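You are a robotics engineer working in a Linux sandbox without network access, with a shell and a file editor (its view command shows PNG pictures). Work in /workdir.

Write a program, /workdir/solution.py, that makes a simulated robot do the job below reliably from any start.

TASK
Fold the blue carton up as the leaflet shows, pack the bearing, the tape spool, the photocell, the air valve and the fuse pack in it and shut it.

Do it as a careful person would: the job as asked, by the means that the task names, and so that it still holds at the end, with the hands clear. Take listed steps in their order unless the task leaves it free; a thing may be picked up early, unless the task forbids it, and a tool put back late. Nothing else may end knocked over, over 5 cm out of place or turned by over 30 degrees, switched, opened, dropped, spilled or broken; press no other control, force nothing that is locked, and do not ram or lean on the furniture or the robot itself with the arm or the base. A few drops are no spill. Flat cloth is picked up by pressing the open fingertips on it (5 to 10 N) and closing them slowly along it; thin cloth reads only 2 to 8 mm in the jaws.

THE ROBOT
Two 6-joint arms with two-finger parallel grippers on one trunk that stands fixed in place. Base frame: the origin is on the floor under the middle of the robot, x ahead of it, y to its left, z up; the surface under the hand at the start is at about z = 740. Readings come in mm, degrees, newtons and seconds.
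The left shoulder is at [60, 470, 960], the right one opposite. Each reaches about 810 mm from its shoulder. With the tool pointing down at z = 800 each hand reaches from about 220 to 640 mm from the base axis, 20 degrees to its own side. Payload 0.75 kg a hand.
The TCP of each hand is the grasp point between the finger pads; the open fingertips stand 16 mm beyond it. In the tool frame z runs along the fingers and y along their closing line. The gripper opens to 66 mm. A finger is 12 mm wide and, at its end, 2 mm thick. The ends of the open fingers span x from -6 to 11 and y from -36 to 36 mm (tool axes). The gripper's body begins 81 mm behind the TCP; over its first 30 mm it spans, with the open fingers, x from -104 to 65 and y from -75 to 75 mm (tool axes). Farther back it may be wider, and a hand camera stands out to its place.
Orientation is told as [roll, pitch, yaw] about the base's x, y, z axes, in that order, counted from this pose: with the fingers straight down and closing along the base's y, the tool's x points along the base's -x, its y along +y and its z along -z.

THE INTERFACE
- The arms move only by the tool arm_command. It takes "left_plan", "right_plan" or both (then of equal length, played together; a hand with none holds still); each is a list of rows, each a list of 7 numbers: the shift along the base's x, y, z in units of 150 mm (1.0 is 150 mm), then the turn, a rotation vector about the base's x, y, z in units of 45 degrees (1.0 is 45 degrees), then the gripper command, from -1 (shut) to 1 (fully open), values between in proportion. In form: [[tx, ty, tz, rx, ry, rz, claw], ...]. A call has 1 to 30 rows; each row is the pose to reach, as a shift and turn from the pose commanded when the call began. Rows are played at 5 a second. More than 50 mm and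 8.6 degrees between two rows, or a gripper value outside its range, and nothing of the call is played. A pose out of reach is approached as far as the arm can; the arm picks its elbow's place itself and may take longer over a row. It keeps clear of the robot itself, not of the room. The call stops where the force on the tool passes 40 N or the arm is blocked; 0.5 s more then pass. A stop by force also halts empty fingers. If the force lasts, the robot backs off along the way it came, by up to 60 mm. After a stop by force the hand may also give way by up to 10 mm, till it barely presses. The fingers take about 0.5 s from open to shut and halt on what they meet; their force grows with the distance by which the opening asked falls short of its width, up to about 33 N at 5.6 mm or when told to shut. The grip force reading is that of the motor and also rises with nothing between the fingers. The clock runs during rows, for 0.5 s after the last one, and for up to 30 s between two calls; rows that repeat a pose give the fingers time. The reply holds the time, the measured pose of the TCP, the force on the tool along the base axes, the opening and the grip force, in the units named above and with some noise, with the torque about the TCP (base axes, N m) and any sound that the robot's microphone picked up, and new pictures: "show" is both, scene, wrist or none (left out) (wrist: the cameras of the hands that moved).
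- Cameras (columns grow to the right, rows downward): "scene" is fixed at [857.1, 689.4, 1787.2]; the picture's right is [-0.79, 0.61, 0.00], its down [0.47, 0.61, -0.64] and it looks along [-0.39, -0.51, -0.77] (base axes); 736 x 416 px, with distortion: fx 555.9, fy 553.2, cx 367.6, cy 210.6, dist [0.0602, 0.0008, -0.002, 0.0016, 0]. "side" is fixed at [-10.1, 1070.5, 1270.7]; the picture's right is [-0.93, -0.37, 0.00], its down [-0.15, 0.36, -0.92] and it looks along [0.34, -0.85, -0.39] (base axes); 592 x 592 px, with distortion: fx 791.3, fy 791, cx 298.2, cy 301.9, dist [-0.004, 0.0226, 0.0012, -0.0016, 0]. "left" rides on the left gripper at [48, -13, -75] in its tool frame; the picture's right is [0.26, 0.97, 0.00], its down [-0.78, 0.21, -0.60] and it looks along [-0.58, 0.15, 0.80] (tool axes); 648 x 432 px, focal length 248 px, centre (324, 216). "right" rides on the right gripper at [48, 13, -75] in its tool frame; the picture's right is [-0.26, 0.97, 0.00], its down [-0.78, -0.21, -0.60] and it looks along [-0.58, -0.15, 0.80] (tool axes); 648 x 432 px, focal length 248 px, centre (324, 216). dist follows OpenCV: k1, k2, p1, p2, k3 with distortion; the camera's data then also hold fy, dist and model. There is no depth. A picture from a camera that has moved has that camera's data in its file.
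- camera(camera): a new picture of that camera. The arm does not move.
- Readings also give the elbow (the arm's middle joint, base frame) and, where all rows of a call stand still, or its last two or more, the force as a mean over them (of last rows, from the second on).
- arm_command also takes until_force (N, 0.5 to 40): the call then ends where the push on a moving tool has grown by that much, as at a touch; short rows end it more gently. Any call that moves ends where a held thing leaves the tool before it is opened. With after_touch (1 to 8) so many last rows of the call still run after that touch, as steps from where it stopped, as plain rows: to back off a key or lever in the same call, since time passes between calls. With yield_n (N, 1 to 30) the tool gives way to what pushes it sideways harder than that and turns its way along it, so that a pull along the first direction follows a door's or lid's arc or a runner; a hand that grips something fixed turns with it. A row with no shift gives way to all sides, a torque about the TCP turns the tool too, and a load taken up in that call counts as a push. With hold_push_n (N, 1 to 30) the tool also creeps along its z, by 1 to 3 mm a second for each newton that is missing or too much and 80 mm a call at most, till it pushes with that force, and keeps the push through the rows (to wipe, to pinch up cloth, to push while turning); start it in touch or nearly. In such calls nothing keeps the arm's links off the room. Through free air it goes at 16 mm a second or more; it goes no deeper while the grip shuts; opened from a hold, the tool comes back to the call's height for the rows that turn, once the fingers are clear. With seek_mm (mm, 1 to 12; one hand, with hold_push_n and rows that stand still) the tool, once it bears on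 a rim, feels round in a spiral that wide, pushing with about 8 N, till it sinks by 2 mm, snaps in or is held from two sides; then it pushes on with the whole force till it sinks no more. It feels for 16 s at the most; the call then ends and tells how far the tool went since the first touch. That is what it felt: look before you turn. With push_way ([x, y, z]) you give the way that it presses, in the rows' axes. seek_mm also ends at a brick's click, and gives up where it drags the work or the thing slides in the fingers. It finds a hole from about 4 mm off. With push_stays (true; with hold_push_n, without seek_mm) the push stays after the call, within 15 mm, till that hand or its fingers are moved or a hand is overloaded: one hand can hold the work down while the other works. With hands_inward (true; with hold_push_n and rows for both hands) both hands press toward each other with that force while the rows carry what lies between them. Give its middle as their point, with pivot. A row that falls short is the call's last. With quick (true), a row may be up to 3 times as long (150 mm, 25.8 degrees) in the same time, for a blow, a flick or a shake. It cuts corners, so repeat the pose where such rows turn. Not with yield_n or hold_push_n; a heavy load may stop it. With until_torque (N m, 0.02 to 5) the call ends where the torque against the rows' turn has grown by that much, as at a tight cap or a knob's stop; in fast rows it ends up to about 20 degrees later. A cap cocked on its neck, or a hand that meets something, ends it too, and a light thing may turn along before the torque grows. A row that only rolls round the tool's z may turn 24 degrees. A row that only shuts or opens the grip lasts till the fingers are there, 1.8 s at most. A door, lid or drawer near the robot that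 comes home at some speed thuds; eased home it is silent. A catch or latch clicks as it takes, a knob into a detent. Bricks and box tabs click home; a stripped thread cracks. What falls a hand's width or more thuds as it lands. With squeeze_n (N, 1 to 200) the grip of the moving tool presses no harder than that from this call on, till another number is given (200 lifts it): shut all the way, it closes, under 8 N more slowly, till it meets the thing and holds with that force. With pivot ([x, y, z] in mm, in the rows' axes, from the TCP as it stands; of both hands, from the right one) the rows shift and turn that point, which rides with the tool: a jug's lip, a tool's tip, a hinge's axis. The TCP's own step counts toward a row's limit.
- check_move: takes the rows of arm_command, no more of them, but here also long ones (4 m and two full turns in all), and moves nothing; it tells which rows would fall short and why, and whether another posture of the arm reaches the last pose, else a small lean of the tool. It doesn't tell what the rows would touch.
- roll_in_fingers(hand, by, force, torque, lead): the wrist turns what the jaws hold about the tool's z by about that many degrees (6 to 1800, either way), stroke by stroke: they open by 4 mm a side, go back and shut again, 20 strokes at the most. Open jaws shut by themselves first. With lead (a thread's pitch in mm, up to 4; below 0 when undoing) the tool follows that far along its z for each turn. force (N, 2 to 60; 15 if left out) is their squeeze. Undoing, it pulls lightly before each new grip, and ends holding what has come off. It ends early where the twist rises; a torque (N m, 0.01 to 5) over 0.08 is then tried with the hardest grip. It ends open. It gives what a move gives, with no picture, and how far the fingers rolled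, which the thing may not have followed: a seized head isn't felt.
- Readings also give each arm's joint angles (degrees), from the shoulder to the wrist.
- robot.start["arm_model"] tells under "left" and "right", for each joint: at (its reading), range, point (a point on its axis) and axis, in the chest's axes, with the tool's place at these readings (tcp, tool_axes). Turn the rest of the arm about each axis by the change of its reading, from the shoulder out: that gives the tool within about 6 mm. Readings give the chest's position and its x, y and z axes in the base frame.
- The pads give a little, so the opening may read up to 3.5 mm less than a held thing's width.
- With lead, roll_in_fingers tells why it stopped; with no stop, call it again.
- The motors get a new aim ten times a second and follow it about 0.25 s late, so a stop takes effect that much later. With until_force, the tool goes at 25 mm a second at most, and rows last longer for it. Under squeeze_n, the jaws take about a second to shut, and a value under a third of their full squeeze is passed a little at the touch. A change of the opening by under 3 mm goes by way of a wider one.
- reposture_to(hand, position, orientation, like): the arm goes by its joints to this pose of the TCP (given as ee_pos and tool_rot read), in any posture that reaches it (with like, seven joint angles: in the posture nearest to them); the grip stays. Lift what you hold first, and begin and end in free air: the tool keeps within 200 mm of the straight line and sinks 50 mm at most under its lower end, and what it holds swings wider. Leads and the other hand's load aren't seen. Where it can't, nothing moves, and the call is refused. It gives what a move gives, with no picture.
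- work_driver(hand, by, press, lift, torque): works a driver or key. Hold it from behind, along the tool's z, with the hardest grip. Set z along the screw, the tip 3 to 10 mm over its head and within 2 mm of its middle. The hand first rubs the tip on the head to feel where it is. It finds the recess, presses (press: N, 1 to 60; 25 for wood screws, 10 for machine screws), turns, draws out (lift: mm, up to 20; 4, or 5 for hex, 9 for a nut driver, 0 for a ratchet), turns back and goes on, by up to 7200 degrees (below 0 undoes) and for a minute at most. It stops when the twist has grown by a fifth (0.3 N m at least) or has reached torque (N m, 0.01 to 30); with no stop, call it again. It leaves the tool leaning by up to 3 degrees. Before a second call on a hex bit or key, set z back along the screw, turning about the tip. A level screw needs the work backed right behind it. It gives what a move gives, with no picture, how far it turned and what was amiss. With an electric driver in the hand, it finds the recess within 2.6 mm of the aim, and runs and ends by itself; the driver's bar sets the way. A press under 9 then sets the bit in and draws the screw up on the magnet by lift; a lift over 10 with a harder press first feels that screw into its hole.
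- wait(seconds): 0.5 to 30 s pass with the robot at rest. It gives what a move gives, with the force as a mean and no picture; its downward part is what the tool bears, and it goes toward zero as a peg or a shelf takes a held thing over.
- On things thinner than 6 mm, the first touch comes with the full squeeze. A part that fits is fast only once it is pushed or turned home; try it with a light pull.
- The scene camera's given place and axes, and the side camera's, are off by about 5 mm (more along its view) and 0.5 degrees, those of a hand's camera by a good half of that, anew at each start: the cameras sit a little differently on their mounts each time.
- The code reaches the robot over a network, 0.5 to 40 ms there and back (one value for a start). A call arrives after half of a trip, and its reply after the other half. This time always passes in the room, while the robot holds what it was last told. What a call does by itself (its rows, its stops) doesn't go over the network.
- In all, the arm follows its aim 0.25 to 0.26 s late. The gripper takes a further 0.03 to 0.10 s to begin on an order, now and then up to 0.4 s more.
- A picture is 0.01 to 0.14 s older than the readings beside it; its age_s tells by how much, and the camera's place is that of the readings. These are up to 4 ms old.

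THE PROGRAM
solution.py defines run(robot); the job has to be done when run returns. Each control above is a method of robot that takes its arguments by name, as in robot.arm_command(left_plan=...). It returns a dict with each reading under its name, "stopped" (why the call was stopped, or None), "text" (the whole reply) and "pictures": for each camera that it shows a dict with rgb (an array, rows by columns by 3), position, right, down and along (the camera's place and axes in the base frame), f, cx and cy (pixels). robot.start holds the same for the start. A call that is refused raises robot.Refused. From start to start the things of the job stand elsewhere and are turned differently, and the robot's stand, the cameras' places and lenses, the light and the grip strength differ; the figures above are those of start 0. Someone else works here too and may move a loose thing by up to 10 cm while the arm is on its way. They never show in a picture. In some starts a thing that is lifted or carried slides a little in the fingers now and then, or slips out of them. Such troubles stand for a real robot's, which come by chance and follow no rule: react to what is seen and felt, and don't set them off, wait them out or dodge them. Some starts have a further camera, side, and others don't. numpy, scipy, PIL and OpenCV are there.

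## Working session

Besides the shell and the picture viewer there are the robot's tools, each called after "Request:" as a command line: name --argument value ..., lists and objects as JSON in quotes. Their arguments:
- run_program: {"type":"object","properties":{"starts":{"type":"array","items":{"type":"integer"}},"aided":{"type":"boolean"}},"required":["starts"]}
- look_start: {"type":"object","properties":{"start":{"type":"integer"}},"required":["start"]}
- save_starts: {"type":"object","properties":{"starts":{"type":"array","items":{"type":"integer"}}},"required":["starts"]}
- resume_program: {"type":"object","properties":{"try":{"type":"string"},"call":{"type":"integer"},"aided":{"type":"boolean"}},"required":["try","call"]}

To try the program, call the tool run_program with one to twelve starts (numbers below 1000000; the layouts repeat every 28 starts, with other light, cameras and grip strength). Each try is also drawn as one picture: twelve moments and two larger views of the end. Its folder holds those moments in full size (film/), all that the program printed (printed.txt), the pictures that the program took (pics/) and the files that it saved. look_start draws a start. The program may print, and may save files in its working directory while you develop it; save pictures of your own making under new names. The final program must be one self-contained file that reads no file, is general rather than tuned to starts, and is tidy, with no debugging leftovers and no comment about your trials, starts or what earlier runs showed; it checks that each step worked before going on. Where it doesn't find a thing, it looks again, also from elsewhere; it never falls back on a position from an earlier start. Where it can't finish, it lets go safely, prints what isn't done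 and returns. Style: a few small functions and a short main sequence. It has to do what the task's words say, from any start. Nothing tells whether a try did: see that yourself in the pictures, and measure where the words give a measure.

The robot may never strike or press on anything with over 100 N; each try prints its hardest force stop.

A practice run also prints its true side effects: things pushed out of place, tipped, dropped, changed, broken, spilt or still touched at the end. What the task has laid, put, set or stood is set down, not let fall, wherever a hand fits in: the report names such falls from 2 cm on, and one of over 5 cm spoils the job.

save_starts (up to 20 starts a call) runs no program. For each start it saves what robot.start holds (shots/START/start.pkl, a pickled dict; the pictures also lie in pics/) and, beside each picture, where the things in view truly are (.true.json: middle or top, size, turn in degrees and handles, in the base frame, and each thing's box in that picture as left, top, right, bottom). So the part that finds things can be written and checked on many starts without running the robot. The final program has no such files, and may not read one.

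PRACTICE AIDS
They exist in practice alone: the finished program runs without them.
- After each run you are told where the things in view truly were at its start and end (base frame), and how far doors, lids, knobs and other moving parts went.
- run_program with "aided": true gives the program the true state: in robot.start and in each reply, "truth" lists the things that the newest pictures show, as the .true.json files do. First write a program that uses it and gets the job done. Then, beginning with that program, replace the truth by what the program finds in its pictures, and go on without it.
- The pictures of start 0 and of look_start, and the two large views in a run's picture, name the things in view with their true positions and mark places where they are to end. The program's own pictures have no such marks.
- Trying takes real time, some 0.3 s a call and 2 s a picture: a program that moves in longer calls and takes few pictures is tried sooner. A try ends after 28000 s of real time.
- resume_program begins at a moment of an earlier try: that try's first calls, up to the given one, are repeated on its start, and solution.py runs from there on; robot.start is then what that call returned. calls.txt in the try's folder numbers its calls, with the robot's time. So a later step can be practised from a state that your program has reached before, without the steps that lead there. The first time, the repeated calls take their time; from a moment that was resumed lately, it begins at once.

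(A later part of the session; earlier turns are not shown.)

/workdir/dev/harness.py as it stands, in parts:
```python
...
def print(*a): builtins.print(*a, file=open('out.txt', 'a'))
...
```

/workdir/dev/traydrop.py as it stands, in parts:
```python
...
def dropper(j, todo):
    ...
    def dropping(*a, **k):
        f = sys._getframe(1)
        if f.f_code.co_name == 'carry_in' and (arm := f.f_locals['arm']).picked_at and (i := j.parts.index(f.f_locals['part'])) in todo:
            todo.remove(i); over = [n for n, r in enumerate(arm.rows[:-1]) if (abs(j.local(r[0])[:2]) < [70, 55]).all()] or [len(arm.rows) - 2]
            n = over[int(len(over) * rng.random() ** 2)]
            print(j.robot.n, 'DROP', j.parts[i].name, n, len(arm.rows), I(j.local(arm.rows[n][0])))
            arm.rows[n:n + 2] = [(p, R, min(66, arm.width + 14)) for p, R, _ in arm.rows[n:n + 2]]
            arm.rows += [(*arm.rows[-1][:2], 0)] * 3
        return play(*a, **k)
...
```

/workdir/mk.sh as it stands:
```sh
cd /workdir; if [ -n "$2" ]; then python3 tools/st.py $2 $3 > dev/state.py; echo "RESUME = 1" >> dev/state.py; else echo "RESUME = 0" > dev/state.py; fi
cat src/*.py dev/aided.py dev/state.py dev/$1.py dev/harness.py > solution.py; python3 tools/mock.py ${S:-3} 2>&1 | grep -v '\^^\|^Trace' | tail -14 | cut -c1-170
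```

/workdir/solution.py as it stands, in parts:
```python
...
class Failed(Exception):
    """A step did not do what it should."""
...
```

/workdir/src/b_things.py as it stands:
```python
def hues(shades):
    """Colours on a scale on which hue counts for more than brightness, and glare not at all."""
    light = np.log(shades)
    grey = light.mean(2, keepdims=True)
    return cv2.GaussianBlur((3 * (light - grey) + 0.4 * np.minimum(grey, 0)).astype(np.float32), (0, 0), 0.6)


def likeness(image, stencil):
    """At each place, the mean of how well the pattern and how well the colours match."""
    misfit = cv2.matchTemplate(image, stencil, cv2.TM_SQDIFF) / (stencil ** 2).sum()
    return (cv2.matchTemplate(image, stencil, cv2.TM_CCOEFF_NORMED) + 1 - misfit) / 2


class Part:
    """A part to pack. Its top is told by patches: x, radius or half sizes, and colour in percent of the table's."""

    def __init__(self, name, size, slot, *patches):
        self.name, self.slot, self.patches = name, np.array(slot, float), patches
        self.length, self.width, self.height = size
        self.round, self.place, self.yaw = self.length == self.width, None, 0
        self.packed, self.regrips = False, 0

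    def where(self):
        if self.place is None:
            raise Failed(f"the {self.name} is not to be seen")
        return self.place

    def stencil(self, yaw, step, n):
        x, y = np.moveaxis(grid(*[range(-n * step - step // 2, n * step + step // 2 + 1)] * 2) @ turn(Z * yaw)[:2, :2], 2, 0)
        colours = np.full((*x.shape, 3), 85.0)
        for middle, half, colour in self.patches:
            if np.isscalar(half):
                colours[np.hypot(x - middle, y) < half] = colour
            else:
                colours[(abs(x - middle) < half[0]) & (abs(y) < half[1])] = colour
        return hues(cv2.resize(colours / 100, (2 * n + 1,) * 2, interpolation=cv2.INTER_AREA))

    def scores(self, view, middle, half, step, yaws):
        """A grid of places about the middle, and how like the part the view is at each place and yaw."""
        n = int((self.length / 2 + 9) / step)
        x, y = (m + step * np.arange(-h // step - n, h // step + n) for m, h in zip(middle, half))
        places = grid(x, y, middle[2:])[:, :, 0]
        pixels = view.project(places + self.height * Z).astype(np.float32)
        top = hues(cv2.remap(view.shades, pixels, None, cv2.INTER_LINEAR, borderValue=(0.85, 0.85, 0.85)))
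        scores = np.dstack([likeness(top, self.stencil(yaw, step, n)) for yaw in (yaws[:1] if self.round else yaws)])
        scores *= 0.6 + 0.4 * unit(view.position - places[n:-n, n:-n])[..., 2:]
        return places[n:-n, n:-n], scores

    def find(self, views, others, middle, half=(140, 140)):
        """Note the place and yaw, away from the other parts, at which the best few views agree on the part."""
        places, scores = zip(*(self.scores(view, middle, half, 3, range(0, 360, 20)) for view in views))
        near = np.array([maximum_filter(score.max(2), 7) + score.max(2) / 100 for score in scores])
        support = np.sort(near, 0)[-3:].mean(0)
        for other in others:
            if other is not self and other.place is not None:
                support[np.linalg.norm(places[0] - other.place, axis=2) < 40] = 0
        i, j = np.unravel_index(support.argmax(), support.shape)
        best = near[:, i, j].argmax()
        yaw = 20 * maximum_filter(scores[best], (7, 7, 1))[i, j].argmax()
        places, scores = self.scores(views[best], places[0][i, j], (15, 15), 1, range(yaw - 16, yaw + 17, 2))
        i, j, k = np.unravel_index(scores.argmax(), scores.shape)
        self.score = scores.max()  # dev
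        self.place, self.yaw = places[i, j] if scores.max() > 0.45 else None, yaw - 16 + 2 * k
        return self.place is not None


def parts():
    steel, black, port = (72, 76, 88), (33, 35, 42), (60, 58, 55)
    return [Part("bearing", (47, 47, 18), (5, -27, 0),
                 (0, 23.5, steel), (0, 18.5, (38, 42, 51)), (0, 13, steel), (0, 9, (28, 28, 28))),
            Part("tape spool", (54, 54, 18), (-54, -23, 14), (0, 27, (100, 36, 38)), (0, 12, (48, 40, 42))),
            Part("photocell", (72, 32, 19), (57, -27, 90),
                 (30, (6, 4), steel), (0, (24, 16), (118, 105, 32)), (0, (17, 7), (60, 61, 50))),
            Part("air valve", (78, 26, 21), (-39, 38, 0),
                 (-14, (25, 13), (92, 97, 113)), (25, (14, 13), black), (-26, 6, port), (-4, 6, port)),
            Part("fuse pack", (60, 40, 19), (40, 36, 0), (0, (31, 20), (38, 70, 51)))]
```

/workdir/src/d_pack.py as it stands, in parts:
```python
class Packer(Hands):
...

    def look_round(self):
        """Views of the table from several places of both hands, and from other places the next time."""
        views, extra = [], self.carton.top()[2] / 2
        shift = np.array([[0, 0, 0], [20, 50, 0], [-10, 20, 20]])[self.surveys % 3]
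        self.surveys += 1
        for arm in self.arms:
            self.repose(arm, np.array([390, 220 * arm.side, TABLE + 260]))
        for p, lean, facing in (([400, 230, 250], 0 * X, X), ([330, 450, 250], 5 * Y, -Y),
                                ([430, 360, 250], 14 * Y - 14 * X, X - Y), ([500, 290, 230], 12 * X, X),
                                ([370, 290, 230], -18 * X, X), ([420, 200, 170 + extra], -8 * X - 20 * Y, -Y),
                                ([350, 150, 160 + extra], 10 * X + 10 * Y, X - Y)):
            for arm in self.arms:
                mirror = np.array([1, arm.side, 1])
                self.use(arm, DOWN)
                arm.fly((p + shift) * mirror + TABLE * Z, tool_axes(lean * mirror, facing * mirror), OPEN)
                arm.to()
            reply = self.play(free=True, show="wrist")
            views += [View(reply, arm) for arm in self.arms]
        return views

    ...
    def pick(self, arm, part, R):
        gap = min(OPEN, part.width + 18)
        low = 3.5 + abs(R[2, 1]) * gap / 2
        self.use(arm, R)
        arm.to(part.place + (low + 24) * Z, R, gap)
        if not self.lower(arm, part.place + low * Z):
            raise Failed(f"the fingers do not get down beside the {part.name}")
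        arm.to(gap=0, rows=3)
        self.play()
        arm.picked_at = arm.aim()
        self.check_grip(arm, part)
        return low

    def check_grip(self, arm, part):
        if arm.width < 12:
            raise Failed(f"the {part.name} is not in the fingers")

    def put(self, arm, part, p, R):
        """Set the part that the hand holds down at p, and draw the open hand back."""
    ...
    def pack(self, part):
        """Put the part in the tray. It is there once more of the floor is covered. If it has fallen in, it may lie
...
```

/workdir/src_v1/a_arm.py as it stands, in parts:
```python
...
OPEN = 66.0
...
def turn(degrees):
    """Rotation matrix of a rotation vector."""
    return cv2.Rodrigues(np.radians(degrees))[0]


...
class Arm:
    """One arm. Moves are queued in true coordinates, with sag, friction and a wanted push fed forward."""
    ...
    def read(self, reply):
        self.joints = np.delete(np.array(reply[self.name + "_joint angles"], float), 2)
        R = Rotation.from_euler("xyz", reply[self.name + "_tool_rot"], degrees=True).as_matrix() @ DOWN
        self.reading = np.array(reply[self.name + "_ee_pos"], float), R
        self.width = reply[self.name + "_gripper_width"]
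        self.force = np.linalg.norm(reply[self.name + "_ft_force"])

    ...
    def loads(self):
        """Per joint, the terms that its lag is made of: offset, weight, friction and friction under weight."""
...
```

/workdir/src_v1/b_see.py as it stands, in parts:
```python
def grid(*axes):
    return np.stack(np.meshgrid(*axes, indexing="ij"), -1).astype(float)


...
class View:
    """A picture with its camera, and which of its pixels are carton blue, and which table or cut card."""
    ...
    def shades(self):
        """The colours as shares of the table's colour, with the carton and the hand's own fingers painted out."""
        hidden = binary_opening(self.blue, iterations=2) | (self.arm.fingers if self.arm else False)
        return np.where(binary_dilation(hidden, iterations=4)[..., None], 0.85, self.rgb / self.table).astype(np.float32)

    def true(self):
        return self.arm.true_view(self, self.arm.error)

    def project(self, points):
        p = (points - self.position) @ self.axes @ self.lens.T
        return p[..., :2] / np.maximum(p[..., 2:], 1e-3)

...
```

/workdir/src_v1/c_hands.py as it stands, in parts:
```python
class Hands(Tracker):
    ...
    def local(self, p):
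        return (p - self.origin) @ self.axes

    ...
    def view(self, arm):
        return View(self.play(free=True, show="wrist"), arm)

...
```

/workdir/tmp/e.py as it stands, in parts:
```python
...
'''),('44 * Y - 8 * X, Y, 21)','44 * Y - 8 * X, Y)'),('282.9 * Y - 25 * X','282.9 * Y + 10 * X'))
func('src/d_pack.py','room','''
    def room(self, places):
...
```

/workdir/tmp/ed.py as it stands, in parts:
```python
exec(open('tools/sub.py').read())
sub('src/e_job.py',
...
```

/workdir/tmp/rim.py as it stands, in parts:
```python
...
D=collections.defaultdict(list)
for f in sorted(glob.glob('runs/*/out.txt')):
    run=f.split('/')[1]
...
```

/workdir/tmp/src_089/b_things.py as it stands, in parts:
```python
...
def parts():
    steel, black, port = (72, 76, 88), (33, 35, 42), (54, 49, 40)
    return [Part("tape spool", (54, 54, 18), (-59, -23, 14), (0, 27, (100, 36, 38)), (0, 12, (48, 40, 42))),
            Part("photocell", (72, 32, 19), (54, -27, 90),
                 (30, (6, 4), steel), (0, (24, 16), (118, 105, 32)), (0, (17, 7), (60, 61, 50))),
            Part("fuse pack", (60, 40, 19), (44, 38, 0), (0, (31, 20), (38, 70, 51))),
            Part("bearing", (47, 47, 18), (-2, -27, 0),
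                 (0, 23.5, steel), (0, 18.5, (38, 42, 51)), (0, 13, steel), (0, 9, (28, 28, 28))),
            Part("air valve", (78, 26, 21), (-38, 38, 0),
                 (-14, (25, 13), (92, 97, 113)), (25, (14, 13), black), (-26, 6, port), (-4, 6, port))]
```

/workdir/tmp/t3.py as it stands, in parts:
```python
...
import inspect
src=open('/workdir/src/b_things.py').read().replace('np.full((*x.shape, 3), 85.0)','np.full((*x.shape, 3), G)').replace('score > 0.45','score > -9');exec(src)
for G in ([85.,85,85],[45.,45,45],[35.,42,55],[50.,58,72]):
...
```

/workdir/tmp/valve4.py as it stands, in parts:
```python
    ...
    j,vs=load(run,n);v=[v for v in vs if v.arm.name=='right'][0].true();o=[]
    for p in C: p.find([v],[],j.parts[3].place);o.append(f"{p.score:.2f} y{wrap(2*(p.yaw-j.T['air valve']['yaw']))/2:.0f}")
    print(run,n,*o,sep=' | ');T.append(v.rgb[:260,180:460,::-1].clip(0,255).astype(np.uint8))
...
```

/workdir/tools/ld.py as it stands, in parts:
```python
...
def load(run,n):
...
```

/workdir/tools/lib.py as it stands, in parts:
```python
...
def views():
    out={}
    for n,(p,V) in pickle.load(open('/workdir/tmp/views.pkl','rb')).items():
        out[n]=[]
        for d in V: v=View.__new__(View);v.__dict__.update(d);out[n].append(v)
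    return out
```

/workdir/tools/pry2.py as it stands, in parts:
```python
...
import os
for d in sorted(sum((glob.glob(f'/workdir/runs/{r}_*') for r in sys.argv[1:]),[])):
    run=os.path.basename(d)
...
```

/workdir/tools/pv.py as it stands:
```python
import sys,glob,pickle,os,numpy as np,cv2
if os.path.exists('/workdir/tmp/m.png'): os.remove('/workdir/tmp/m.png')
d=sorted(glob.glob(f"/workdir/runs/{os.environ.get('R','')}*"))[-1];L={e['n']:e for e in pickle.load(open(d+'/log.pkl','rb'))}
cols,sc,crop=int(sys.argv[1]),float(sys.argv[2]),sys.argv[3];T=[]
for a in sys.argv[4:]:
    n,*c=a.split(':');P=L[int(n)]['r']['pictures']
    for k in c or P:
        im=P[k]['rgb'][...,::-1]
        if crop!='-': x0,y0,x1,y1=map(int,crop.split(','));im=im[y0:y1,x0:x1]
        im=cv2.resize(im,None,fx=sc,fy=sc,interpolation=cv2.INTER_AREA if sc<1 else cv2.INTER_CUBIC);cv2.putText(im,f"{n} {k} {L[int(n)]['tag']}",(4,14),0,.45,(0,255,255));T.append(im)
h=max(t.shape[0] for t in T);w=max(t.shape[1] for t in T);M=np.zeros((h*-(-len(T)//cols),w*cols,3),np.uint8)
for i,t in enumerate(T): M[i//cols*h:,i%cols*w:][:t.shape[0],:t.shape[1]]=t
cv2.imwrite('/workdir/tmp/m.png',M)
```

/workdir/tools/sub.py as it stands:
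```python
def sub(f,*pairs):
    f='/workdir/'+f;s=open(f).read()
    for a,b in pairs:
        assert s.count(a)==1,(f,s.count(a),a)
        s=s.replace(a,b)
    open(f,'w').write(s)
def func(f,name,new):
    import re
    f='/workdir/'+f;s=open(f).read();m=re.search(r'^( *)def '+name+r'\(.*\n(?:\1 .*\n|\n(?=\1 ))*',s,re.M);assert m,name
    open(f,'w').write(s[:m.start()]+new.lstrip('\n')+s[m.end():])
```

```bash
cd /workdir && R=114 python3 tools/pv.py 2 1 - 63:left 64:left 65:left 124:left
```

```text
(no output)
```

View /workdir/tmp/m.png

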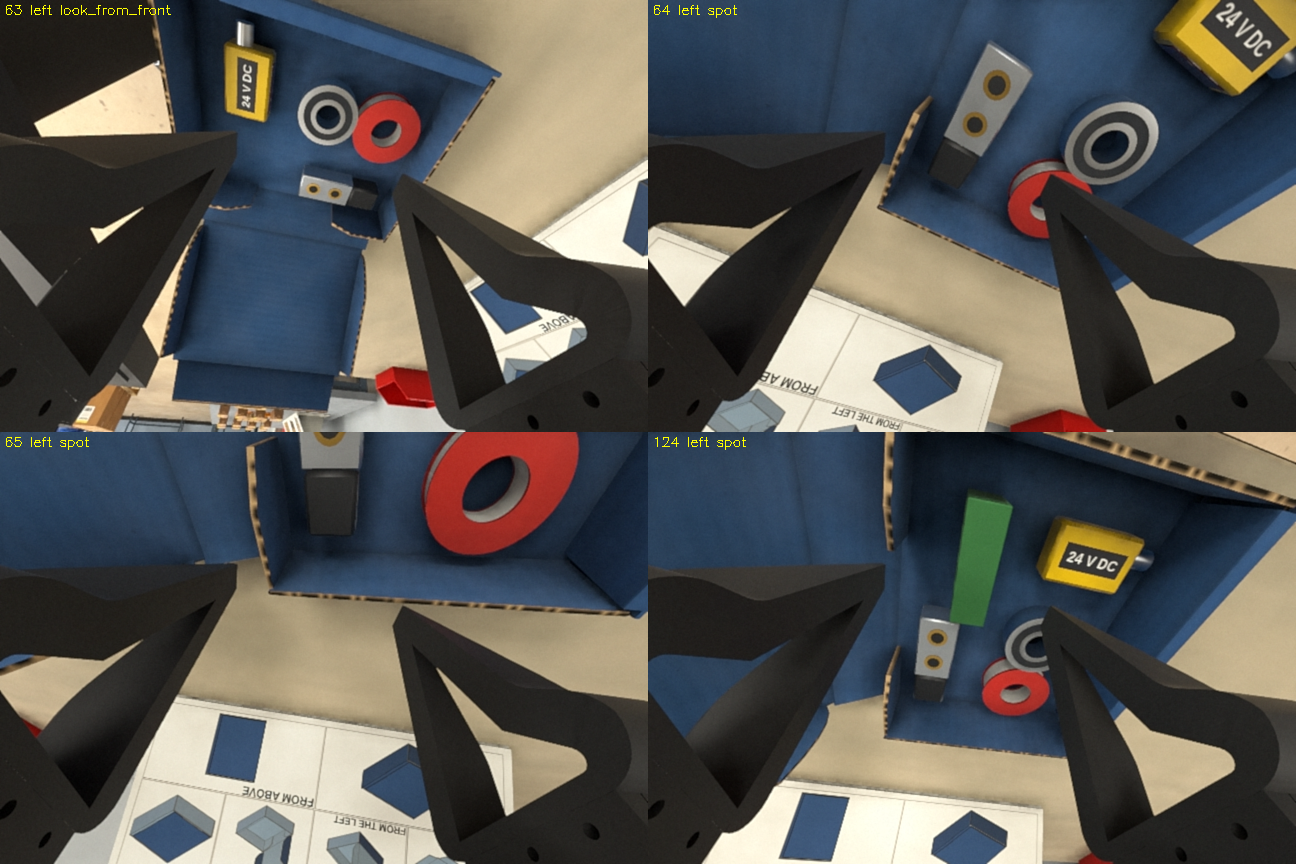

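```bash
cd /workdir && cat > tmp/tray.py <<'E'
import pickle,glob,sys
exec(''.join(open(f).read() for f in sorted(glob.glob('src/*.py'))))
L={e['n']:e for e in pickle.load(open('runs/114_start420/log.pkl','rb'))}
def vw(n,cam='left'):
    e=L[n];d=pickle.loads(e['state']);a=Arm(cam,e['r']);a.__dict__.update(d['arms'][cam=='right']);a.read(e['r']);return View(e['r'],a).true(),d
if __name__=='__main__':
    T=[]
    for n in (64,63):
        v,d=vw(n);T.append(np.clip(v.shades*200,0,255).astype(np.uint8)[...,::-1])
        P=parts()[3];pl,sc=P.scores(v,np.array([430,27,740.]),(70,70),3,range(0,360,20))
        for _ in range(4):
            i,j,k=np.unravel_index(sc.argmax(),sc.shape);print(n,pl[i,j],k*20,sc.max());sc[max(0,i-5):i+5,max(0,j-5):j+5]=0
        print(d['parts'])
    cv2.imwrite('tmp/m.png',np.hstack(T))
E
python3 tmp/tray.py
```

```text
64 [475.  18. 740.] 160 0.56224126
64 [430.  18. 740.] 20 0.526098
64 [457.   3. 740.] 100 0.46910533
64 [385.  18. 740.] 20 0.38522652
[(array([400.,  94., 740.]), 0, True), (array([456.,  93., 740.]), 0, True), (array([335.9351052 ,  97.00422723, 739.86891614]), np.int64(92), True), (array([427.,  22., 740.]), np.int64(16), False), (array([ 494., -382.,  740.]), np.int64(42), False)]
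63 [475.  21. 740.] 160 0.57012075
63 [427.  21. 740.] 20 0.5687594
63 [457.   6. 740.] 100 0.51936066
63 [439.   3. 740.] 60 0.33942932
[(array([400.,  94., 740.]), 0, True), (array([456.,  93., 740.]), 0, True), (array([335.9351052 ,  97.00422723, 739.86891614]), np.int64(92), True), (array([427.,  22., 740.]), np.int64(16), np.False_), (array([ 494., -382.,  740.]), np.int64(42), False)]
```

View /workdir/tmp/m.png

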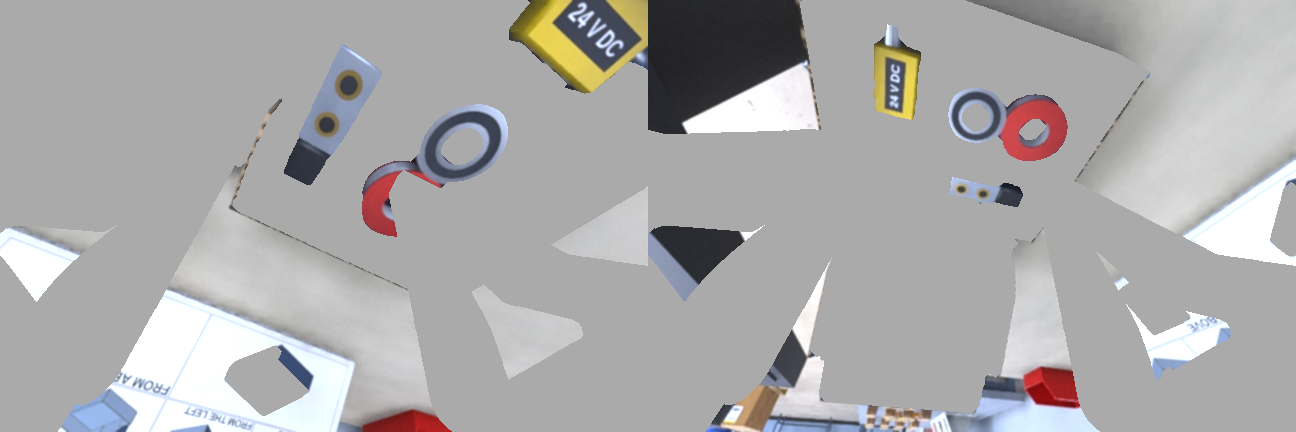

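```bash
cd /workdir && python3 - <<'E'
exec(open('tools/sub.py').read())
sub('src/b_things.py',
('''    """A part to pack. Its top is told by patches: x, radius or half sizes, and colour in percent of the table's."""

    def __init__(self, name, size, slot, *patches):
        self.name, self.slot, self.patches = name, np.array(slot, float), patches
''','''    """A part to pack. Its look is told by patches: x, radius or half sizes, and colour in percent of the table's.
    The marks are patches that show only while it lies upright."""

    def __init__(self, name, size, slot, *patches, marks=()):
        self.name, self.slot, self.looks = name, np.array(slot, float), {patches, patches + marks}
'''),
("def stencil(self, yaw, step, n):","def stencil(self, patches, yaw, step, n):"),
("in self.patches:","in patches:"),
("""        scores = np.dstack([likeness(top, self.stencil(yaw, step, n)) for yaw in (yaws[:1] if self.round else yaws)])
""","""        scores = np.dstack([np.max([likeness(top, stencil(look, yaw, step, n)) for look in self.looks], 0)
                            for yaw in (yaws[:1] if self.round else yaws)])
"""),
("    steel, black, port = (72, 76, 88), (33, 35, 42), (60, 58, 55)\n","    steel, black, brass = (72, 76, 88), (33, 35, 42), (92, 80, 42)\n"),
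("(25, (14, 13), black), (-26, 6, port), (-4, 6, port)),","(25, (14, 13), black),\n                 marks=((-26, 6.5, brass), (-4, 6.5, brass), (-26, 4, black), (-4, 4, black))),"))
s=open('src/b_things.py').read()
a=s.index("    def stencil(");b=s.index("    def scores(")
f=''.join(l[4:] if l.strip() else l for l in s[a:b].splitlines(True)).replace("self, ","")
s=s[:a]+s[b:];s=s.replace("class Part:",f+"\nclass Part:");open('src/b_things.py','w').write(s)
E
cat > tmp/valve.py <<'E'
import pickle,glob,sys,re
from multiprocessing import Pool
def load(d):
    g={};exec(''.join(open(f).read() for f in sorted(glob.glob(d+'/*.py'))),g);return g
G=[load('src_v1'),load('src')];import numpy as np
def one(d):
    L={e['n']:e for e in pickle.load(open(d+'/log.pkl','rb'))};out=[]
    for n in map(int,re.findall(r'^(\d+) FIND air valve',open(d+'/out.txt').read(),re.M)):
        if n+1 not in L: continue
        st=pickle.loads(L[n+1]['state']);s0=pickle.loads(L[n]['state']);t=s0['T']['air valve'];o=[]
        for g in G:
            def vw(m,cam):
                a=g['Arm'](cam,L[m]['r']);a.__dict__.update(st['arms'][cam=='right']);a.read(L[m]['r']);return g['View'](L[m]['r'],a).true()
            P=g['parts']();p=P[3]
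            for q,e in zip(P,st['parts']): q.place=e[0]
            if 'scene' in L[n]['r']['pictures']:
                ms=[m for m in range(n-1,max(0,n-12),-1) if L[m]['tag']=='look_round' and L[m]['r']['pictures']][:7]
                ok=p.find([g['View'](L[n]['r'])]+[vw(m,c) for m in ms for c in ('left','right')],P[:3],(480,0,740.),(300,620));k='S'
            else:
                V=[vw(n,c) for c in L[n]['r']['pictures']];v=min(V,key=lambda v:np.linalg.norm(v.position-t['centre']))
                ok=p.find([v],P,np.r_[t['centre'][:2],740.]);k='.'
            o.append(f"{p.score:.2f} "+(f"{np.linalg.norm((p.place-t['centre'])[:2]):3.0f} {g['wrap'](2*(p.yaw-t['yaw']))/2:3.0f}" if ok else '  MISS '))
        out.append(f"{d[5:]} {n:3} {k} tilt {t['tilt']:3} | "+' | '.join(o))
    return out
with Pool(4) as p:
    for o in p.imap(one,[d for r in sys.argv[1:] for d in sorted(glob.glob(f'runs/{r}_*'))]): print('\n'.join(o))
E
nproc; time OMP_NUM_THREADS=1 python3 tmp/valve.py 114 110 109
```

```text
2
114_start420  12 S tilt   0 | 0.82   1   0 | 0.74   1  -2
114_start420  28 S tilt   0 | 0.81   4   0 | 0.73   2   0
114_start420  43 . tilt   0 | 0.73   4   0 | 0.85   4   0
114_start420  61 S tilt   0 | 0.60   6  14 | 0.57   6  12
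114_start420  64 . tilt   0 | 0.49  48 -16 | 0.47  48 -16
114_start420  65 . tilt   0 | 0.64   6  12 | 0.61   6  12
114_start420  66 . tilt   0 | 0.49  47 -16 | 0.47  47 -16
114_start420  67 . tilt   0 | 0.62   6  12 | 0.59   6  12
114_start420  79 S tilt   0 | 0.62   5  12 | 0.56   6  14
114_start420  82 . tilt   0 | 0.49  47 -18 | 0.47  47 -18
114_start420  83 . tilt   0 | 0.64   5  12 | 0.61   6  12
114_start420  84 . tilt   0 | 0.49  47 -16 | 0.47  47 -16
114_start420  85 . tilt   0 | 0.64   5  12 | 0.61   6  14
114_start420  97 S tilt   0 | 0.57   5  18 | 0.50   6  18
110_start199  10 S tilt   0 | 0.78   5   1 | 0.68   6   1
110_start199  11 . tilt   0 | 0.66   5   1 | 0.79   6   1
110_start199  16 . tilt   0 | 0.68   6   2 | 0.79   7   0
110_start199 178 S tilt   0 | 0.81   5   2 | 0.69   6   0
110_start199 210 S tilt   0 | 0.79   5   2 | 0.65   5   2
110_start199 243 S tilt   0 | 0.78   5   2 | 0.65   5   0
110_start199 260 S tilt   0 | 0.81   5   2 | 0.69   5   0
110_start199 276 . tilt   0 | 0.67   5   2 | 0.79   5   2
110_start199 294 S tilt 179 | 0.69   4   1 | 0.82   4   1
110_start199 297 . tilt 179 | 0.73   4   1 | 0.84   4   1
110_start202  10 S tilt   0 | 0.82   4  -1 | 0.74   6  -1
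110_start202 105 S tilt   0 | 0.82   4  -1 | 0.72   6  -1
110_start202 184 S tilt   0 | 0.82   4  -1 | 0.71   5  -1
110_start202 216 S tilt   0 | 0.82   4  -1 | 0.74   4  -1
110_start202 248 S tilt   0 | 0.83   4  -1 | 0.72   4  -1
110_start202 263 . tilt   0 | 0.60   5   1 | 0.75   4   1
110_start202 281 S tilt  90 | 0.59   4  -4 | 0.72   4  -2
110_start202 284 . tilt  90 | 0.52   5   4 | 0.63   5   2
110_start202 296 S tilt  90 | 0.61   4  -2 | 0.75   4  -2
110_start202 299 . tilt  90 | 0.52   5   4 | 0.63   5   2
110_start202 311 S tilt  90 | 0.59   3  -4 | 0.71   4  -6
110_start202 314 . tilt  90 | 0.52   5   2 | 0.62   5   2
110_start214  10 S tilt   0 | 0.82   3   1 | 0.73   3   1
110_start214  11 . tilt   0 | 0.70   2   1 | 0.84   2   1
110_start214  16 . tilt   0 | 0.70   2   0 | 0.84   2   0
110_start214 186 S tilt   0 | 0.83   2   0 | 0.74   2   0
110_start214 218 S tilt   0 | 0.83   1   2 | 0.70   1   2
110_start214 250 S tilt   0 | 0.83   2   2 | 0.72   2   0
110_start214 265 . tilt   0 | 0.70   1   0 | 0.84   2   0
110_start214 283 S tilt   0 | 0.82   1   0 | 0.74   2   0
110_start214 286 . tilt   0 | 0.70   2   0 | 0.84   2   0
109_start185  10 S tilt   0 | 0.81  12   3 | 0.71  13   1
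109_start185 128 S tilt   0 | 0.80  12   3 | 0.71   6  -1
109_start185 226 . tilt   0 | 0.72   5  -1 | 0.83   5  -1
109_start188  10 S tilt   0 | 0.76   1   0 | 0.67   2   0
109_start188 207 . tilt   0 | 0.71   2   0 | 0.81   2   2
109_start194  10 S tilt   0 | 0.82   1  -2 | 0.71   1  -4
109_start194 117 S tilt   0 | 0.76   0  -2 | 0.76   1   0
109_start194 229 S tilt   0 | 0.82   1  -2 | 0.76   1   0
109_start194 245 . tilt   0 | 0.70   1   0 | 0.81   1   0
109_start196  10 S tilt   0 | 0.83   3  -2 | 0.72   4   0
109_start196  11 . tilt   0 | 0.74   4   0 | 0.84   4   0
109_start196  16 . tilt   0 | 0.75   4   0 | 0.83   4   0
109_start196 113 S tilt   0 | 0.82   3   0 | 0.69   4   0
109_start196 223 . tilt   0 | 0.70   1  -2 | 0.79   3  -2
109_start196 224 . tilt   0 | 0.74   3   0 | 0.83   3   0
109_start219  10 S tilt   0 | 0.74   4   2 | 0.64   4   2
109_start219  38 S tilt   0 | 0.79   4   2 | 0.70   4   2
109_start219 150 S tilt   0 | 0.77   4   2 | 0.65   4   2
109_start219 243 . tilt   0 | 0.67   4  -2 | 0.78   4   0
109_start247  10 S tilt   0 | 0.74   5   2 | 0.61   6   4
109_start247  39 S tilt   0 | 0.79   5   2 | 0.66   5   2
109_start247 138 S tilt   0 | 0.77   6   2 | 0.61   6   4
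109_start247 163 S tilt   0 | 0.73   5   2 | 0.60   5   2
109_start247 256 . tilt   0 | 0.69   6  -2 | 0.76   6  -2
real	7m13.729s
user	13m19.517s
sys	0m10.859s
```

```bash
cd /workdir && cat > tmp/tray2.py <<'E'
__name__='x';exec(open('tmp/tray.py').read())
P=parts()[3];T=[]
for n,cam,c,yaw in ((64,'left',(430,22),2),(63,'left',(430,22),2),(43,'right',(374,-443),-108)):
    v,d=vw(n,cam);pl=np.array([*c,761])+np.insert(grid(range(-48,49),range(-48,49)),2,0,2)@turn(Z*yaw).T
    im=cv2.remap(v.shades,v.project(pl).astype(np.float32),None,cv2.INTER_LINEAR);T.append(im)
    print(n,[(len(l),y,round(float(likeness(hues(im),stencil(l,y,1,44)).max()),2)) for l in P.looks for y in (0,180)])
    print((im[4:50:2,48]*100).astype(int).tolist())
h=hues;hues=lambda x:x
T+=[stencil(l,0,1,48) for l in P.looks]
a=np.hstack(T);b=np.hstack([h(t) for t in T])
cv2.imwrite('tmp/m.png',cv2.resize(np.clip(np.vstack([a*200,b*100+128]),0,255).astype(np.uint8)[...,::-1],None,fx=2.6,fy=2.6,interpolation=0))
E
python3 tmp/tray2.py
```

```text
64 [(6, 0, nan), (6, 180, nan), (2, 0, nan), (2, 180, nan)]
[[85, 85, 85], [85, 85, 85], [81, 85, 95], [73, 80, 96], [71, 78, 93], [71, 77, 93], [69, 70, 74], [64, 55, 35], [57, 51, 37], [51, 46, 35], [62, 54, 37], [63, 57, 45], [68, 74, 88], [67, 74, 89], [68, 74, 88], [65, 72, 86], [65, 71, 85], [67, 70, 80], [66, 58, 42], [62, 55, 39], [52, 47, 35], [61, 54, 38], [65, 58, 43]]
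63 [(6, 0, 0.56), (6, 180, -0.14), (2, 0, 0.45), (2, 180, -0.1)]
[[85, 85, 85], [85, 85, 85], [85, 85, 85], [85, 85, 85], [87, 96, 115], [89, 92, 103], [95, 90, 78], [65, 59, 42], [34, 33, 30], [31, 32, 34], [36, 34, 29], [68, 63, 49], [85, 83, 79], [80, 86, 99], [78, 86, 105], [79, 87, 106], [82, 87, 100], [84, 81, 75], [68, 62, 47], [36, 34, 29], [31, 31, 33], [34, 32, 30], [58, 54, 43]]
43 [(6, 0, nan), (6, 180, nan), (2, 0, nan), (2, 180, nan)]
[[87, 87, 85], [81, 80, 79], [76, 76, 76], [73, 77, 87], [77, 85, 100], [79, 83, 91], [73, 66, 48], [34, 32, 31], [29, 31, 38], [29, 32, 37], [29, 31, 36], [59, 53, 39], [71, 67, 56], [78, 85, 101], [78, 86, 102], [78, 85, 101], [79, 84, 94], [74, 64, 43], [33, 32, 32], [30, 32, 39], [30, 32, 39], [30, 32, 38], [56, 50, 36]]
<string>:569: RuntimeWarning: divide by zero encountered in log
<string>:571: RuntimeWarning: invalid value encountered in subtract
/workdir/tmp/tray2.py:11: RuntimeWarning: invalid value encountered in cast
  cv2.imwrite('tmp/m.png',cv2.resize(np.clip(np.vstack([a*200,b*100+128]),0,255).astype(np.uint8)[...,::-1],None,fx=2.6,fy=2.6,interpolation=0))
```

View /workdir/tmp/m.png

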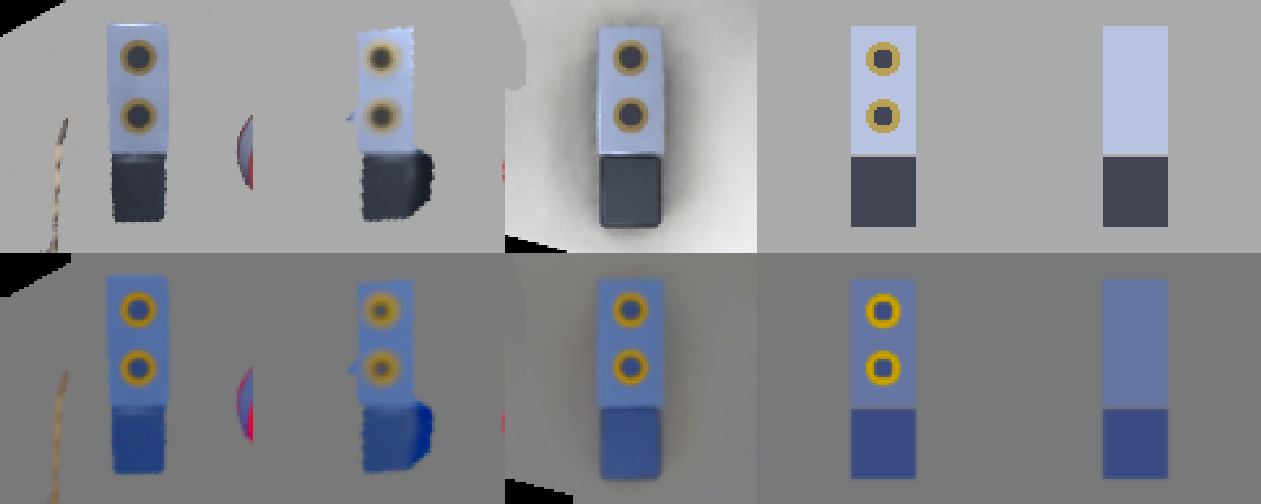

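```bash
cd /workdir && python3 - <<'E'
exec(open('tools/sub.py').read())
sub('src/b_things.py',
("    steel, black, brass = (72, 76, 88), (33, 35, 42), (92, 80, 42)\n","    steel, black, port = (72, 76, 88), (33, 35, 42), (54, 49, 40)\n"),
("(25, (14, 13), black),\n                 marks=((-26, 6.5, brass), (-4, 6.5, brass), (-26, 4, black), (-4, 4, black))),","(25, (14, 13), black), marks=((-26, 6, port), (-4, 6, port))),"),
("def scores(self, view, middle, half, step, yaws):","def scores(self, view, others, middle, half, step, yaws):"),
("""        top = hues(cv2.remap(view.shades, pixels, None, cv2.INTER_LINEAR, borderValue=(0.85, 0.85, 0.85)))
""","""        shades = cv2.remap(view.shades, pixels, None, cv2.INTER_LINEAR, borderValue=(0.85, 0.85, 0.85))
        for other in others:
            if other.packed:
                shades[np.linalg.norm(places - other.place, axis=2) < other.width / 2 + 10] = 0.85
        top = hues(shades)
"""),
("self.scores(view, middle, half, 3,","self.scores(view, others, middle, half, 3,"),
("self.scores(views[best], places[0]","self.scores(views[best], others, places[0]"))
sub('src/d_pack.py',
("""        gap = min(OPEN, part.width + 18)
        low = 3.5 + abs(R[2, 1]) * gap / 2
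""","""        in_tray = abs(self.local(part.place)).max() < 90
        gap = min(OPEN, part.width + (11 if in_tray else 18))
        low = (6.5 if in_tray else 3.5) + abs(R[2, 1]) * gap / 2
"""))
E
cat > tmp/tray3.py <<'E'
__name__='x';exec(open('tmp/tray.py').read())
for n,cam,i in ((64,'left',3),(66,'left',3),(63,'left',3),(43,'right',3),(15,'left',2),(124,'left',4)):
    v,d=vw(n,cam);P=parts()
    for q,e in zip(P,d['parts']): q.place,q.yaw,q.packed=e
    t=d['T'][P[i].name];P[i].find([v],P,np.r_[t['centre'][:2],740.]);print(n,P[i].name,round(P[i].score,2),P[i].place-t['centre'],P[i].yaw-t['yaw'])
E
python3 tmp/tray3.py
sed -i 's/n = over\[int(len(over) \* rng.random() \*\* 2)\]/n = over[-1]/' dev/traydrop.py; sh mk.sh traydrop | head -1
```

```text
64 air valve 0.68 [ -1.  -1. -13.] 0.0
66 air valve 0.68 [ -1.  -1. -13.] 0.0
63 air valve 0.72 [ -1.  -1. -13.] 6.0
43 air valve 0.76 [  2.   3. -10.] 360.0
15 photocell 0.86 [  1. -11. -12.] 180.0
124 fuse pack 0.51 [  0.   3. -23.] 202.0
ok 224 calls 588 s
```

Request:
resume_program --try "112_start420" --call 199 --aided true

```text
start 420: the program ran to its end; ended at 902 s after 105 calls; force stops 0; side effects: kit valve was dropped, not set down; kit fuses was dropped, not set down; air valve was let fall 5 cm into its place; fuse pack was let fall 7 cm into its place; picture: runs/115_start420/film.png
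truly, at the start (base frame, mm): blue carton middle [452.0, 33.0, 741.0], turned 154.0 degrees; bearing middle [345.0, 330.0, 749.0], turned 102.0 degrees; blue carton inside top [451.0, 32.0, 743.0], turned 154.0 degrees; tape spool middle [496.0, 269.0, 749.0], turned -50.0 degrees; photocell middle [323.0, 240.0, 749.0], turned 54.0 degrees; air valve middle [385.0, -416.0, 750.0], turned -107.0 degrees; fuse pack middle [590.0, -228.0, 749.0], turned 32.0 degrees; blue carton lid middle [360.0, -151.0, 741.0], turned to 0.0 degrees (shut 90.0, open 0.0); blue carton right lid wing middle [259.0, -105.0, 741.0], turned to 0.0 degrees (shut 90.0, open 0.0); blue carton back wall middle [405.0, -61.0, 741.0], turned to -0.0 degrees (shut 90.0, open 0.0); blue carton right back ear middle [297.0, -7.0, 741.0], turned to 0.0 degrees (shut 90.0, open 0.0); blue carton lid flap middle [317.0, -237.0, 741.0], turned to 0.0 degrees (shut 90.0, open 0.0); blue carton left lid wing middle [457.0, -203.0, 741.0], turned to 0.0 degrees (shut 90.0, open 0.0); blue carton left back ear middle [513.0, -114.0, 741.0], turned to 0.0 degrees (shut 90.0, open 0.0); blue carton right front ear middle [392.0, 183.0, 741.0], turned to -0.0 degrees (shut 90.0, open 0.0); blue carton right side middle [344.0, 87.0, 741.0], turned to 0.0 degrees (shut 90.0, open 0.0)
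truly, at the end (base frame, mm): blue carton middle [403.0, 75.0, 741.0], turned -180.0 degrees; photocell middle [350.0, 106.0, 752.0], turned 90.0 degrees; air valve middle [443.0, 34.0, 753.0], turned 1.0 degrees; blue carton wall top middle [402.0, 153.0, 789.0], turned to 93.7 degrees (shut 90.0, open 0.0); blue carton front wall middle [402.0, 157.0, 766.0], turned to 89.4 degrees (shut 90.0, open 0.0); blue carton inner wall middle [402.0, 150.0, 765.0], turned to 85.5 degrees (shut 90.0, open 0.0); blue carton lid flap middle [403.0, 145.0, 763.0], turned to 84.7 degrees (shut 90.0, open 0.0); blue carton lid middle [403.0, 68.0, 786.0], turned to 94.9 degrees (shut 90.0, open 0.0); blue carton right side middle [306.0, 74.0, 766.0], turned to 89.7 degrees (shut 90.0, open 0.0); blue carton right lid wing middle [311.0, 69.0, 768.0], turned to 89.5 degrees (shut 90.0, open 0.0); blue carton left side middle [500.0, 76.0, 766.0], turned to 89.7 degrees (shut 90.0, open 0.0); blue carton left lid wing middle [495.0, 71.0, 768.0], turned to 89.4 degrees (shut 90.0, open 0.0); blue carton back wall middle [404.0, -8.0, 766.0], turned to 87.5 degrees (shut 90.0, open 0.0); blue carton left back ear middle [473.0, -3.0, 766.0], turned to 89.4 degrees (shut 90.0, open 0.0); blue carton right back ear middle [334.0, -4.0, 766.0], turned to 89.4 degrees (shut 90.0, open 0.0)
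truly, parts that move: blue carton lid turns from 90 (shut) to 0 (open) degrees: 0 at the start, 0 to 94.9 on the way, 94.9 at the end; blue carton right lid wing turns from 90 (shut) to 0 (open) degrees: 0 at the start, 0 to 90.2 on the way, 89.5 at the end; blue carton back wall turns from 90 (shut) to 0 (open) degrees: -0 at the start, -0 to 90.6 on the way, 87.5 at the end; blue carton right back ear turns from 90 (shut) to 0 (open) degrees: 0 at the start, 0 to 91.5 on the way, 89.4 at the end; blue carton lid flap turns from 90 (shut) to 0 (open) degrees: 0 at the start, 0 to 133.3 on the way, 84.7 at the end; blue carton left lid wing turns from 90 (shut) to 0 (open) degrees: 0 at the start, 0 to 90.1 on the way, 89.4 at the end; blue carton left back ear turns from 90 (shut) to 0 (open) degrees: 0 at the start, 0 to 90.2 on the way, 89.4 at the end; blue carton right front ear turns from 90 (shut) to 0 (open) degrees: -0 at the start, -0 to 89.6 on the way, 89.6 at the end
```

```bash
cd /workdir && grep -v "look_round\| fit \|repose\|let_go\| FIT \|look_from\| pack r" runs/115_start420/out.txt | cut -c1-130 | head -80
```

```text
2 STEP 11 pack the photocell 600.6
12 FIND photocell True 0.88 343,95 err -2,-11 yaw 0 z [743.0, 762.0] 0
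12 FIND air valve True 0.85 372,-445 err 0,1 yaw 0 z [740.0, 761.0] 0
12 FIND fuse pack True 0.83 493,-383 err 0,0 yaw 0 z [740.0, 759.0] 0
15 spot r -0,330,200 e -0,-0,0 F -6,-4,0 w66/0 l 61,-26,72 e 0,1,1 F -1,1,4 w66/0
15 FIND photocell True 0.86 346,95 err 1,-11 yaw 0 z [743.0, 762.0] 0
16 lower l 56,-26,15 e -2,-0,1 F -1,3,3 w43/0
17 pick l 55,-26,10 e -3,-0,3 F -2,2,10 w31/22
18 carry_in l 57,-23,56 e -0,0,1 F -0,1,3 w31/22
19 carry_in r 1,330,201 e 1,-0,0 F -6,-2,-0 w66/0
20 put l 57,-22,52 e 0,1,0 F -1,1,2 w31/22
21 lower l 56,-24,15 e -1,-0,1 F -1,1,4 w31/22
22 carry_in l 55,-24,82 e -2,-0,0 F -3,2,-5 w66/0
24 STEP 12 pack the air valve 677.2
27 spot r 35,516,70 e -1,0,-0 F -1,-0,4 w66/0 l 1,-229,199 e 1,1,0 F -7,3,0 w66/0
27 FIND air valve True 0.76 371,-443 err -1,3 yaw -2 z [740.0, 761.0] 0
28 lower r 38,513,11 e 1,-0,0 F 5,1,3 w44/0
29 pick r 36,514,4 e -1,0,0 F 3,1,4 w26/23
29 DROP air valve 31 33 -39,52,82
30 carry_in r -38,45,78 e  F 8,13,-1 w26/22
31 carry_in r -37,45,51 e 2,3,-4 F 4,7,3 w0/16
32 carry_in l 2,-231,199 e 2,-1,-0 F -3,2,-1 w66/0
33 put r -39,42,52 e -0,0,0 F 7,13,0 w0/16
Could not pack the air valve: the air valve is not in the fingers
45 FIND air valve True 0.64 443,24 err 0,-1 yaw 7 z [743.0, 764.0] 0
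45 FIND fuse pack True 0.85 494,-382 err 1,1 yaw 0 z [740.0, 759.0] 0
48 spot r 1,330,199 e 1,0,-1 F -7,-4,1 w66/0 l -36,43,70 e -0,0,0 F -0,-1,2 w66/0
48 FIND air valve True 0.68 444,25 err 1,0 yaw 1 z [743.0, 764.0] 0
49 spot l -35,42,68 e 1,0,-1 F 4,-4,1 w66/0
49 FIND air valve True 0.68 444,25 err 1,0 yaw 1 z [743.0, 764.0] 0
50 lower l -42,50,17 e -0,1,4 F -1,1,6 w37/0
51 pick l -42,48,7 e 0,-0,0 F 0,-0,6 w26/22
52 carry_in l -38,41,53 e 1,-1,-1 F -2,1,2 w26/22
53 carry_in r 2,331,199 e 2,1,-0 F -2,-1,-3 w66/0 [403, 71, 741, -180, 0] lbe=84 bw=26
54 put l -39,41,50 e 0,-1,-2 F 9,-11,0 w26/21
55 lower l -40,42,13 e -0,-1,-1 F -2,1,2 w26/21
56 carry_in l -29,45,82 e 0,1,2 F -6,7,-2 w66/0
58 STEP 13 pack the fuse pack 777.1
61 spot r -91,452,70 e -1,0,0 F -1,-1,3 w66/0 l -0,-230,187 e -0,0,-0 F -7,3,-1 w66/0
61 FIND fuse pack True 0.87 494,-380 err 1,3 yaw 0 z [740.0, 759.0] 0
62 lower r -88,450,9 e 2,0,-1 F 5,1,2 w58/0
63 pick r -88,451,3 e 1,1,-1 F 7,1,5 w39/22
63 DROP fuse pack 35 37 38,48,86
64 carry_in r 11,110,154 e  F 5,8,-1 w39/22
65 carry_in r 41,41,52 e 1,1,-2 F 1,3,2 w0/16
66 carry_in l 1,-230,187 e 1,-0,1 F -5,2,-1 w66/0
67 put r 41,41,51 e 1,1,-1 F 6,10,1 w0/16
Could not pack the fuse pack: the fuse pack is not in the fingers
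79 FIND fuse pack True 0.63 361,31 err 0,5 yaw 0 z [743.0, 762.0] 0
82 spot r -0,331,187 e -0,1,0 F -7,-2,0 w66/0 l 44,39,71 e 1,-0,1 F -2,2,3 w66/0 rfe=90
82 FIND fuse pack True 0.82 361,24 err 0,-2 yaw 0 z [743.0, 762.0] 0
83 lower l 42,43,14 e -2,-3,0 F 2,-6,5 w50/0
84 pick l 40,43,8 e -3,-3,2 F 6,-10,6 w39/22
85 carry_in l 39,40,55 e -1,-0,0 F -1,1,2 w39/22
86 carry_in r 0,331,188 e 0,1,0 F -4,-3,-1 w66/0 [402, 70, 741, -179, 0] rbe=83 bw=24
87 put l 40,39,50 e -0,-1,-1 F 6,-9,2 w39/22
88 lower l 40,40,14 e -1,-0,0 F -1,0,3 w39/22
89 carry_in l 40,41,82 e -0,0,1 F -0,-1,-4 w66/0
91 STEP 14 shut the lid 864.3
93 hold l -61,-80,93 e -1,0,0 F 0,0,2 w0/16
94 hold l -60,-79,52 e -0,1,-0 F 4,-0,11 w0/16
95 swing_lid r 22,53,176 e  F 6,6,1 w0/15
96 swing_lid r 23,34,79 e 3,-3,1 F -0,-1,5 w0/15
97 swing_lid r 23,38,70 e 3,2,-4 F 7,8,5 w66/0
98 tuck_flap r 21,31,69 e 1,-1,-0 F 6,6,4 w66/0 l 0,-100,96 e 0,0,-0 F 6,-2,2 w0/16
99 tuck_flap l 4,-58,84 e 4,4,2 F 4,-7,2 w0/16
100 tuck_flap r 20,30,61 e 0,0,0 F 8,9,14 w66/0 l 4,-65,56 e 4,4,0 F -2,-5,-1 w0/16
101 tuck_flap l -1,-95,70 e -1,-0,-0 F -5,2,-6 w0/16
102 press_lid r 21,29,49 e 1,2,-1 F 8,11,14 w66/0
103 press_lid l 5,-57,47 e 5,-2,-3 F 8,-8,13 w0/16
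104 press_lid r 20,28,119 e -0,1,-1 F -1,-1,-4 w66/0
105 shut_lid r -0,330,130 e -0,0,-0 F -0,-1,3 w66/0 l -1,-230,131 e -1,-0,1 F 5,-2,0 w66/0 [403, 75, 741, -180, 0] lf=85 l=95
DONE
clock 902.5
```

```bash
cd /workdir && python3 - <<'E'
exec(open('tools/sub.py').read())
sub('src/d_pack.py',
("""        self.check_grip(arm, part)
        return low

    def check_grip(self, arm, part):
        if arm.width < 12:
            raise Failed(f"the {part.name} is not in the fingers")
""","""        if arm.width < 12:
            raise Failed(f"the fingers have missed the {part.name}")
        return low
"""),
("""        self.check_grip(arm, part)
        p = p +""","""        if arm.width < 12:
            raise Failed(f"the {part.name} has slipped out of the fingers")
        p = p +"""))
E
sh mk.sh all | head -1; cat src/*.py | grep -v '# dev' > solution.py; python3 -m py_compile solution.py && grep -c '#\|check_grip\|truth\|open(' solution.py; cp solution.py final_v2.py; python3 -c "print([s%28 for s in (700,703,732,761,791,820)])"
```

```text
ok 224 calls 588 s
0
[0, 3, 4, 5, 7, 8]
```

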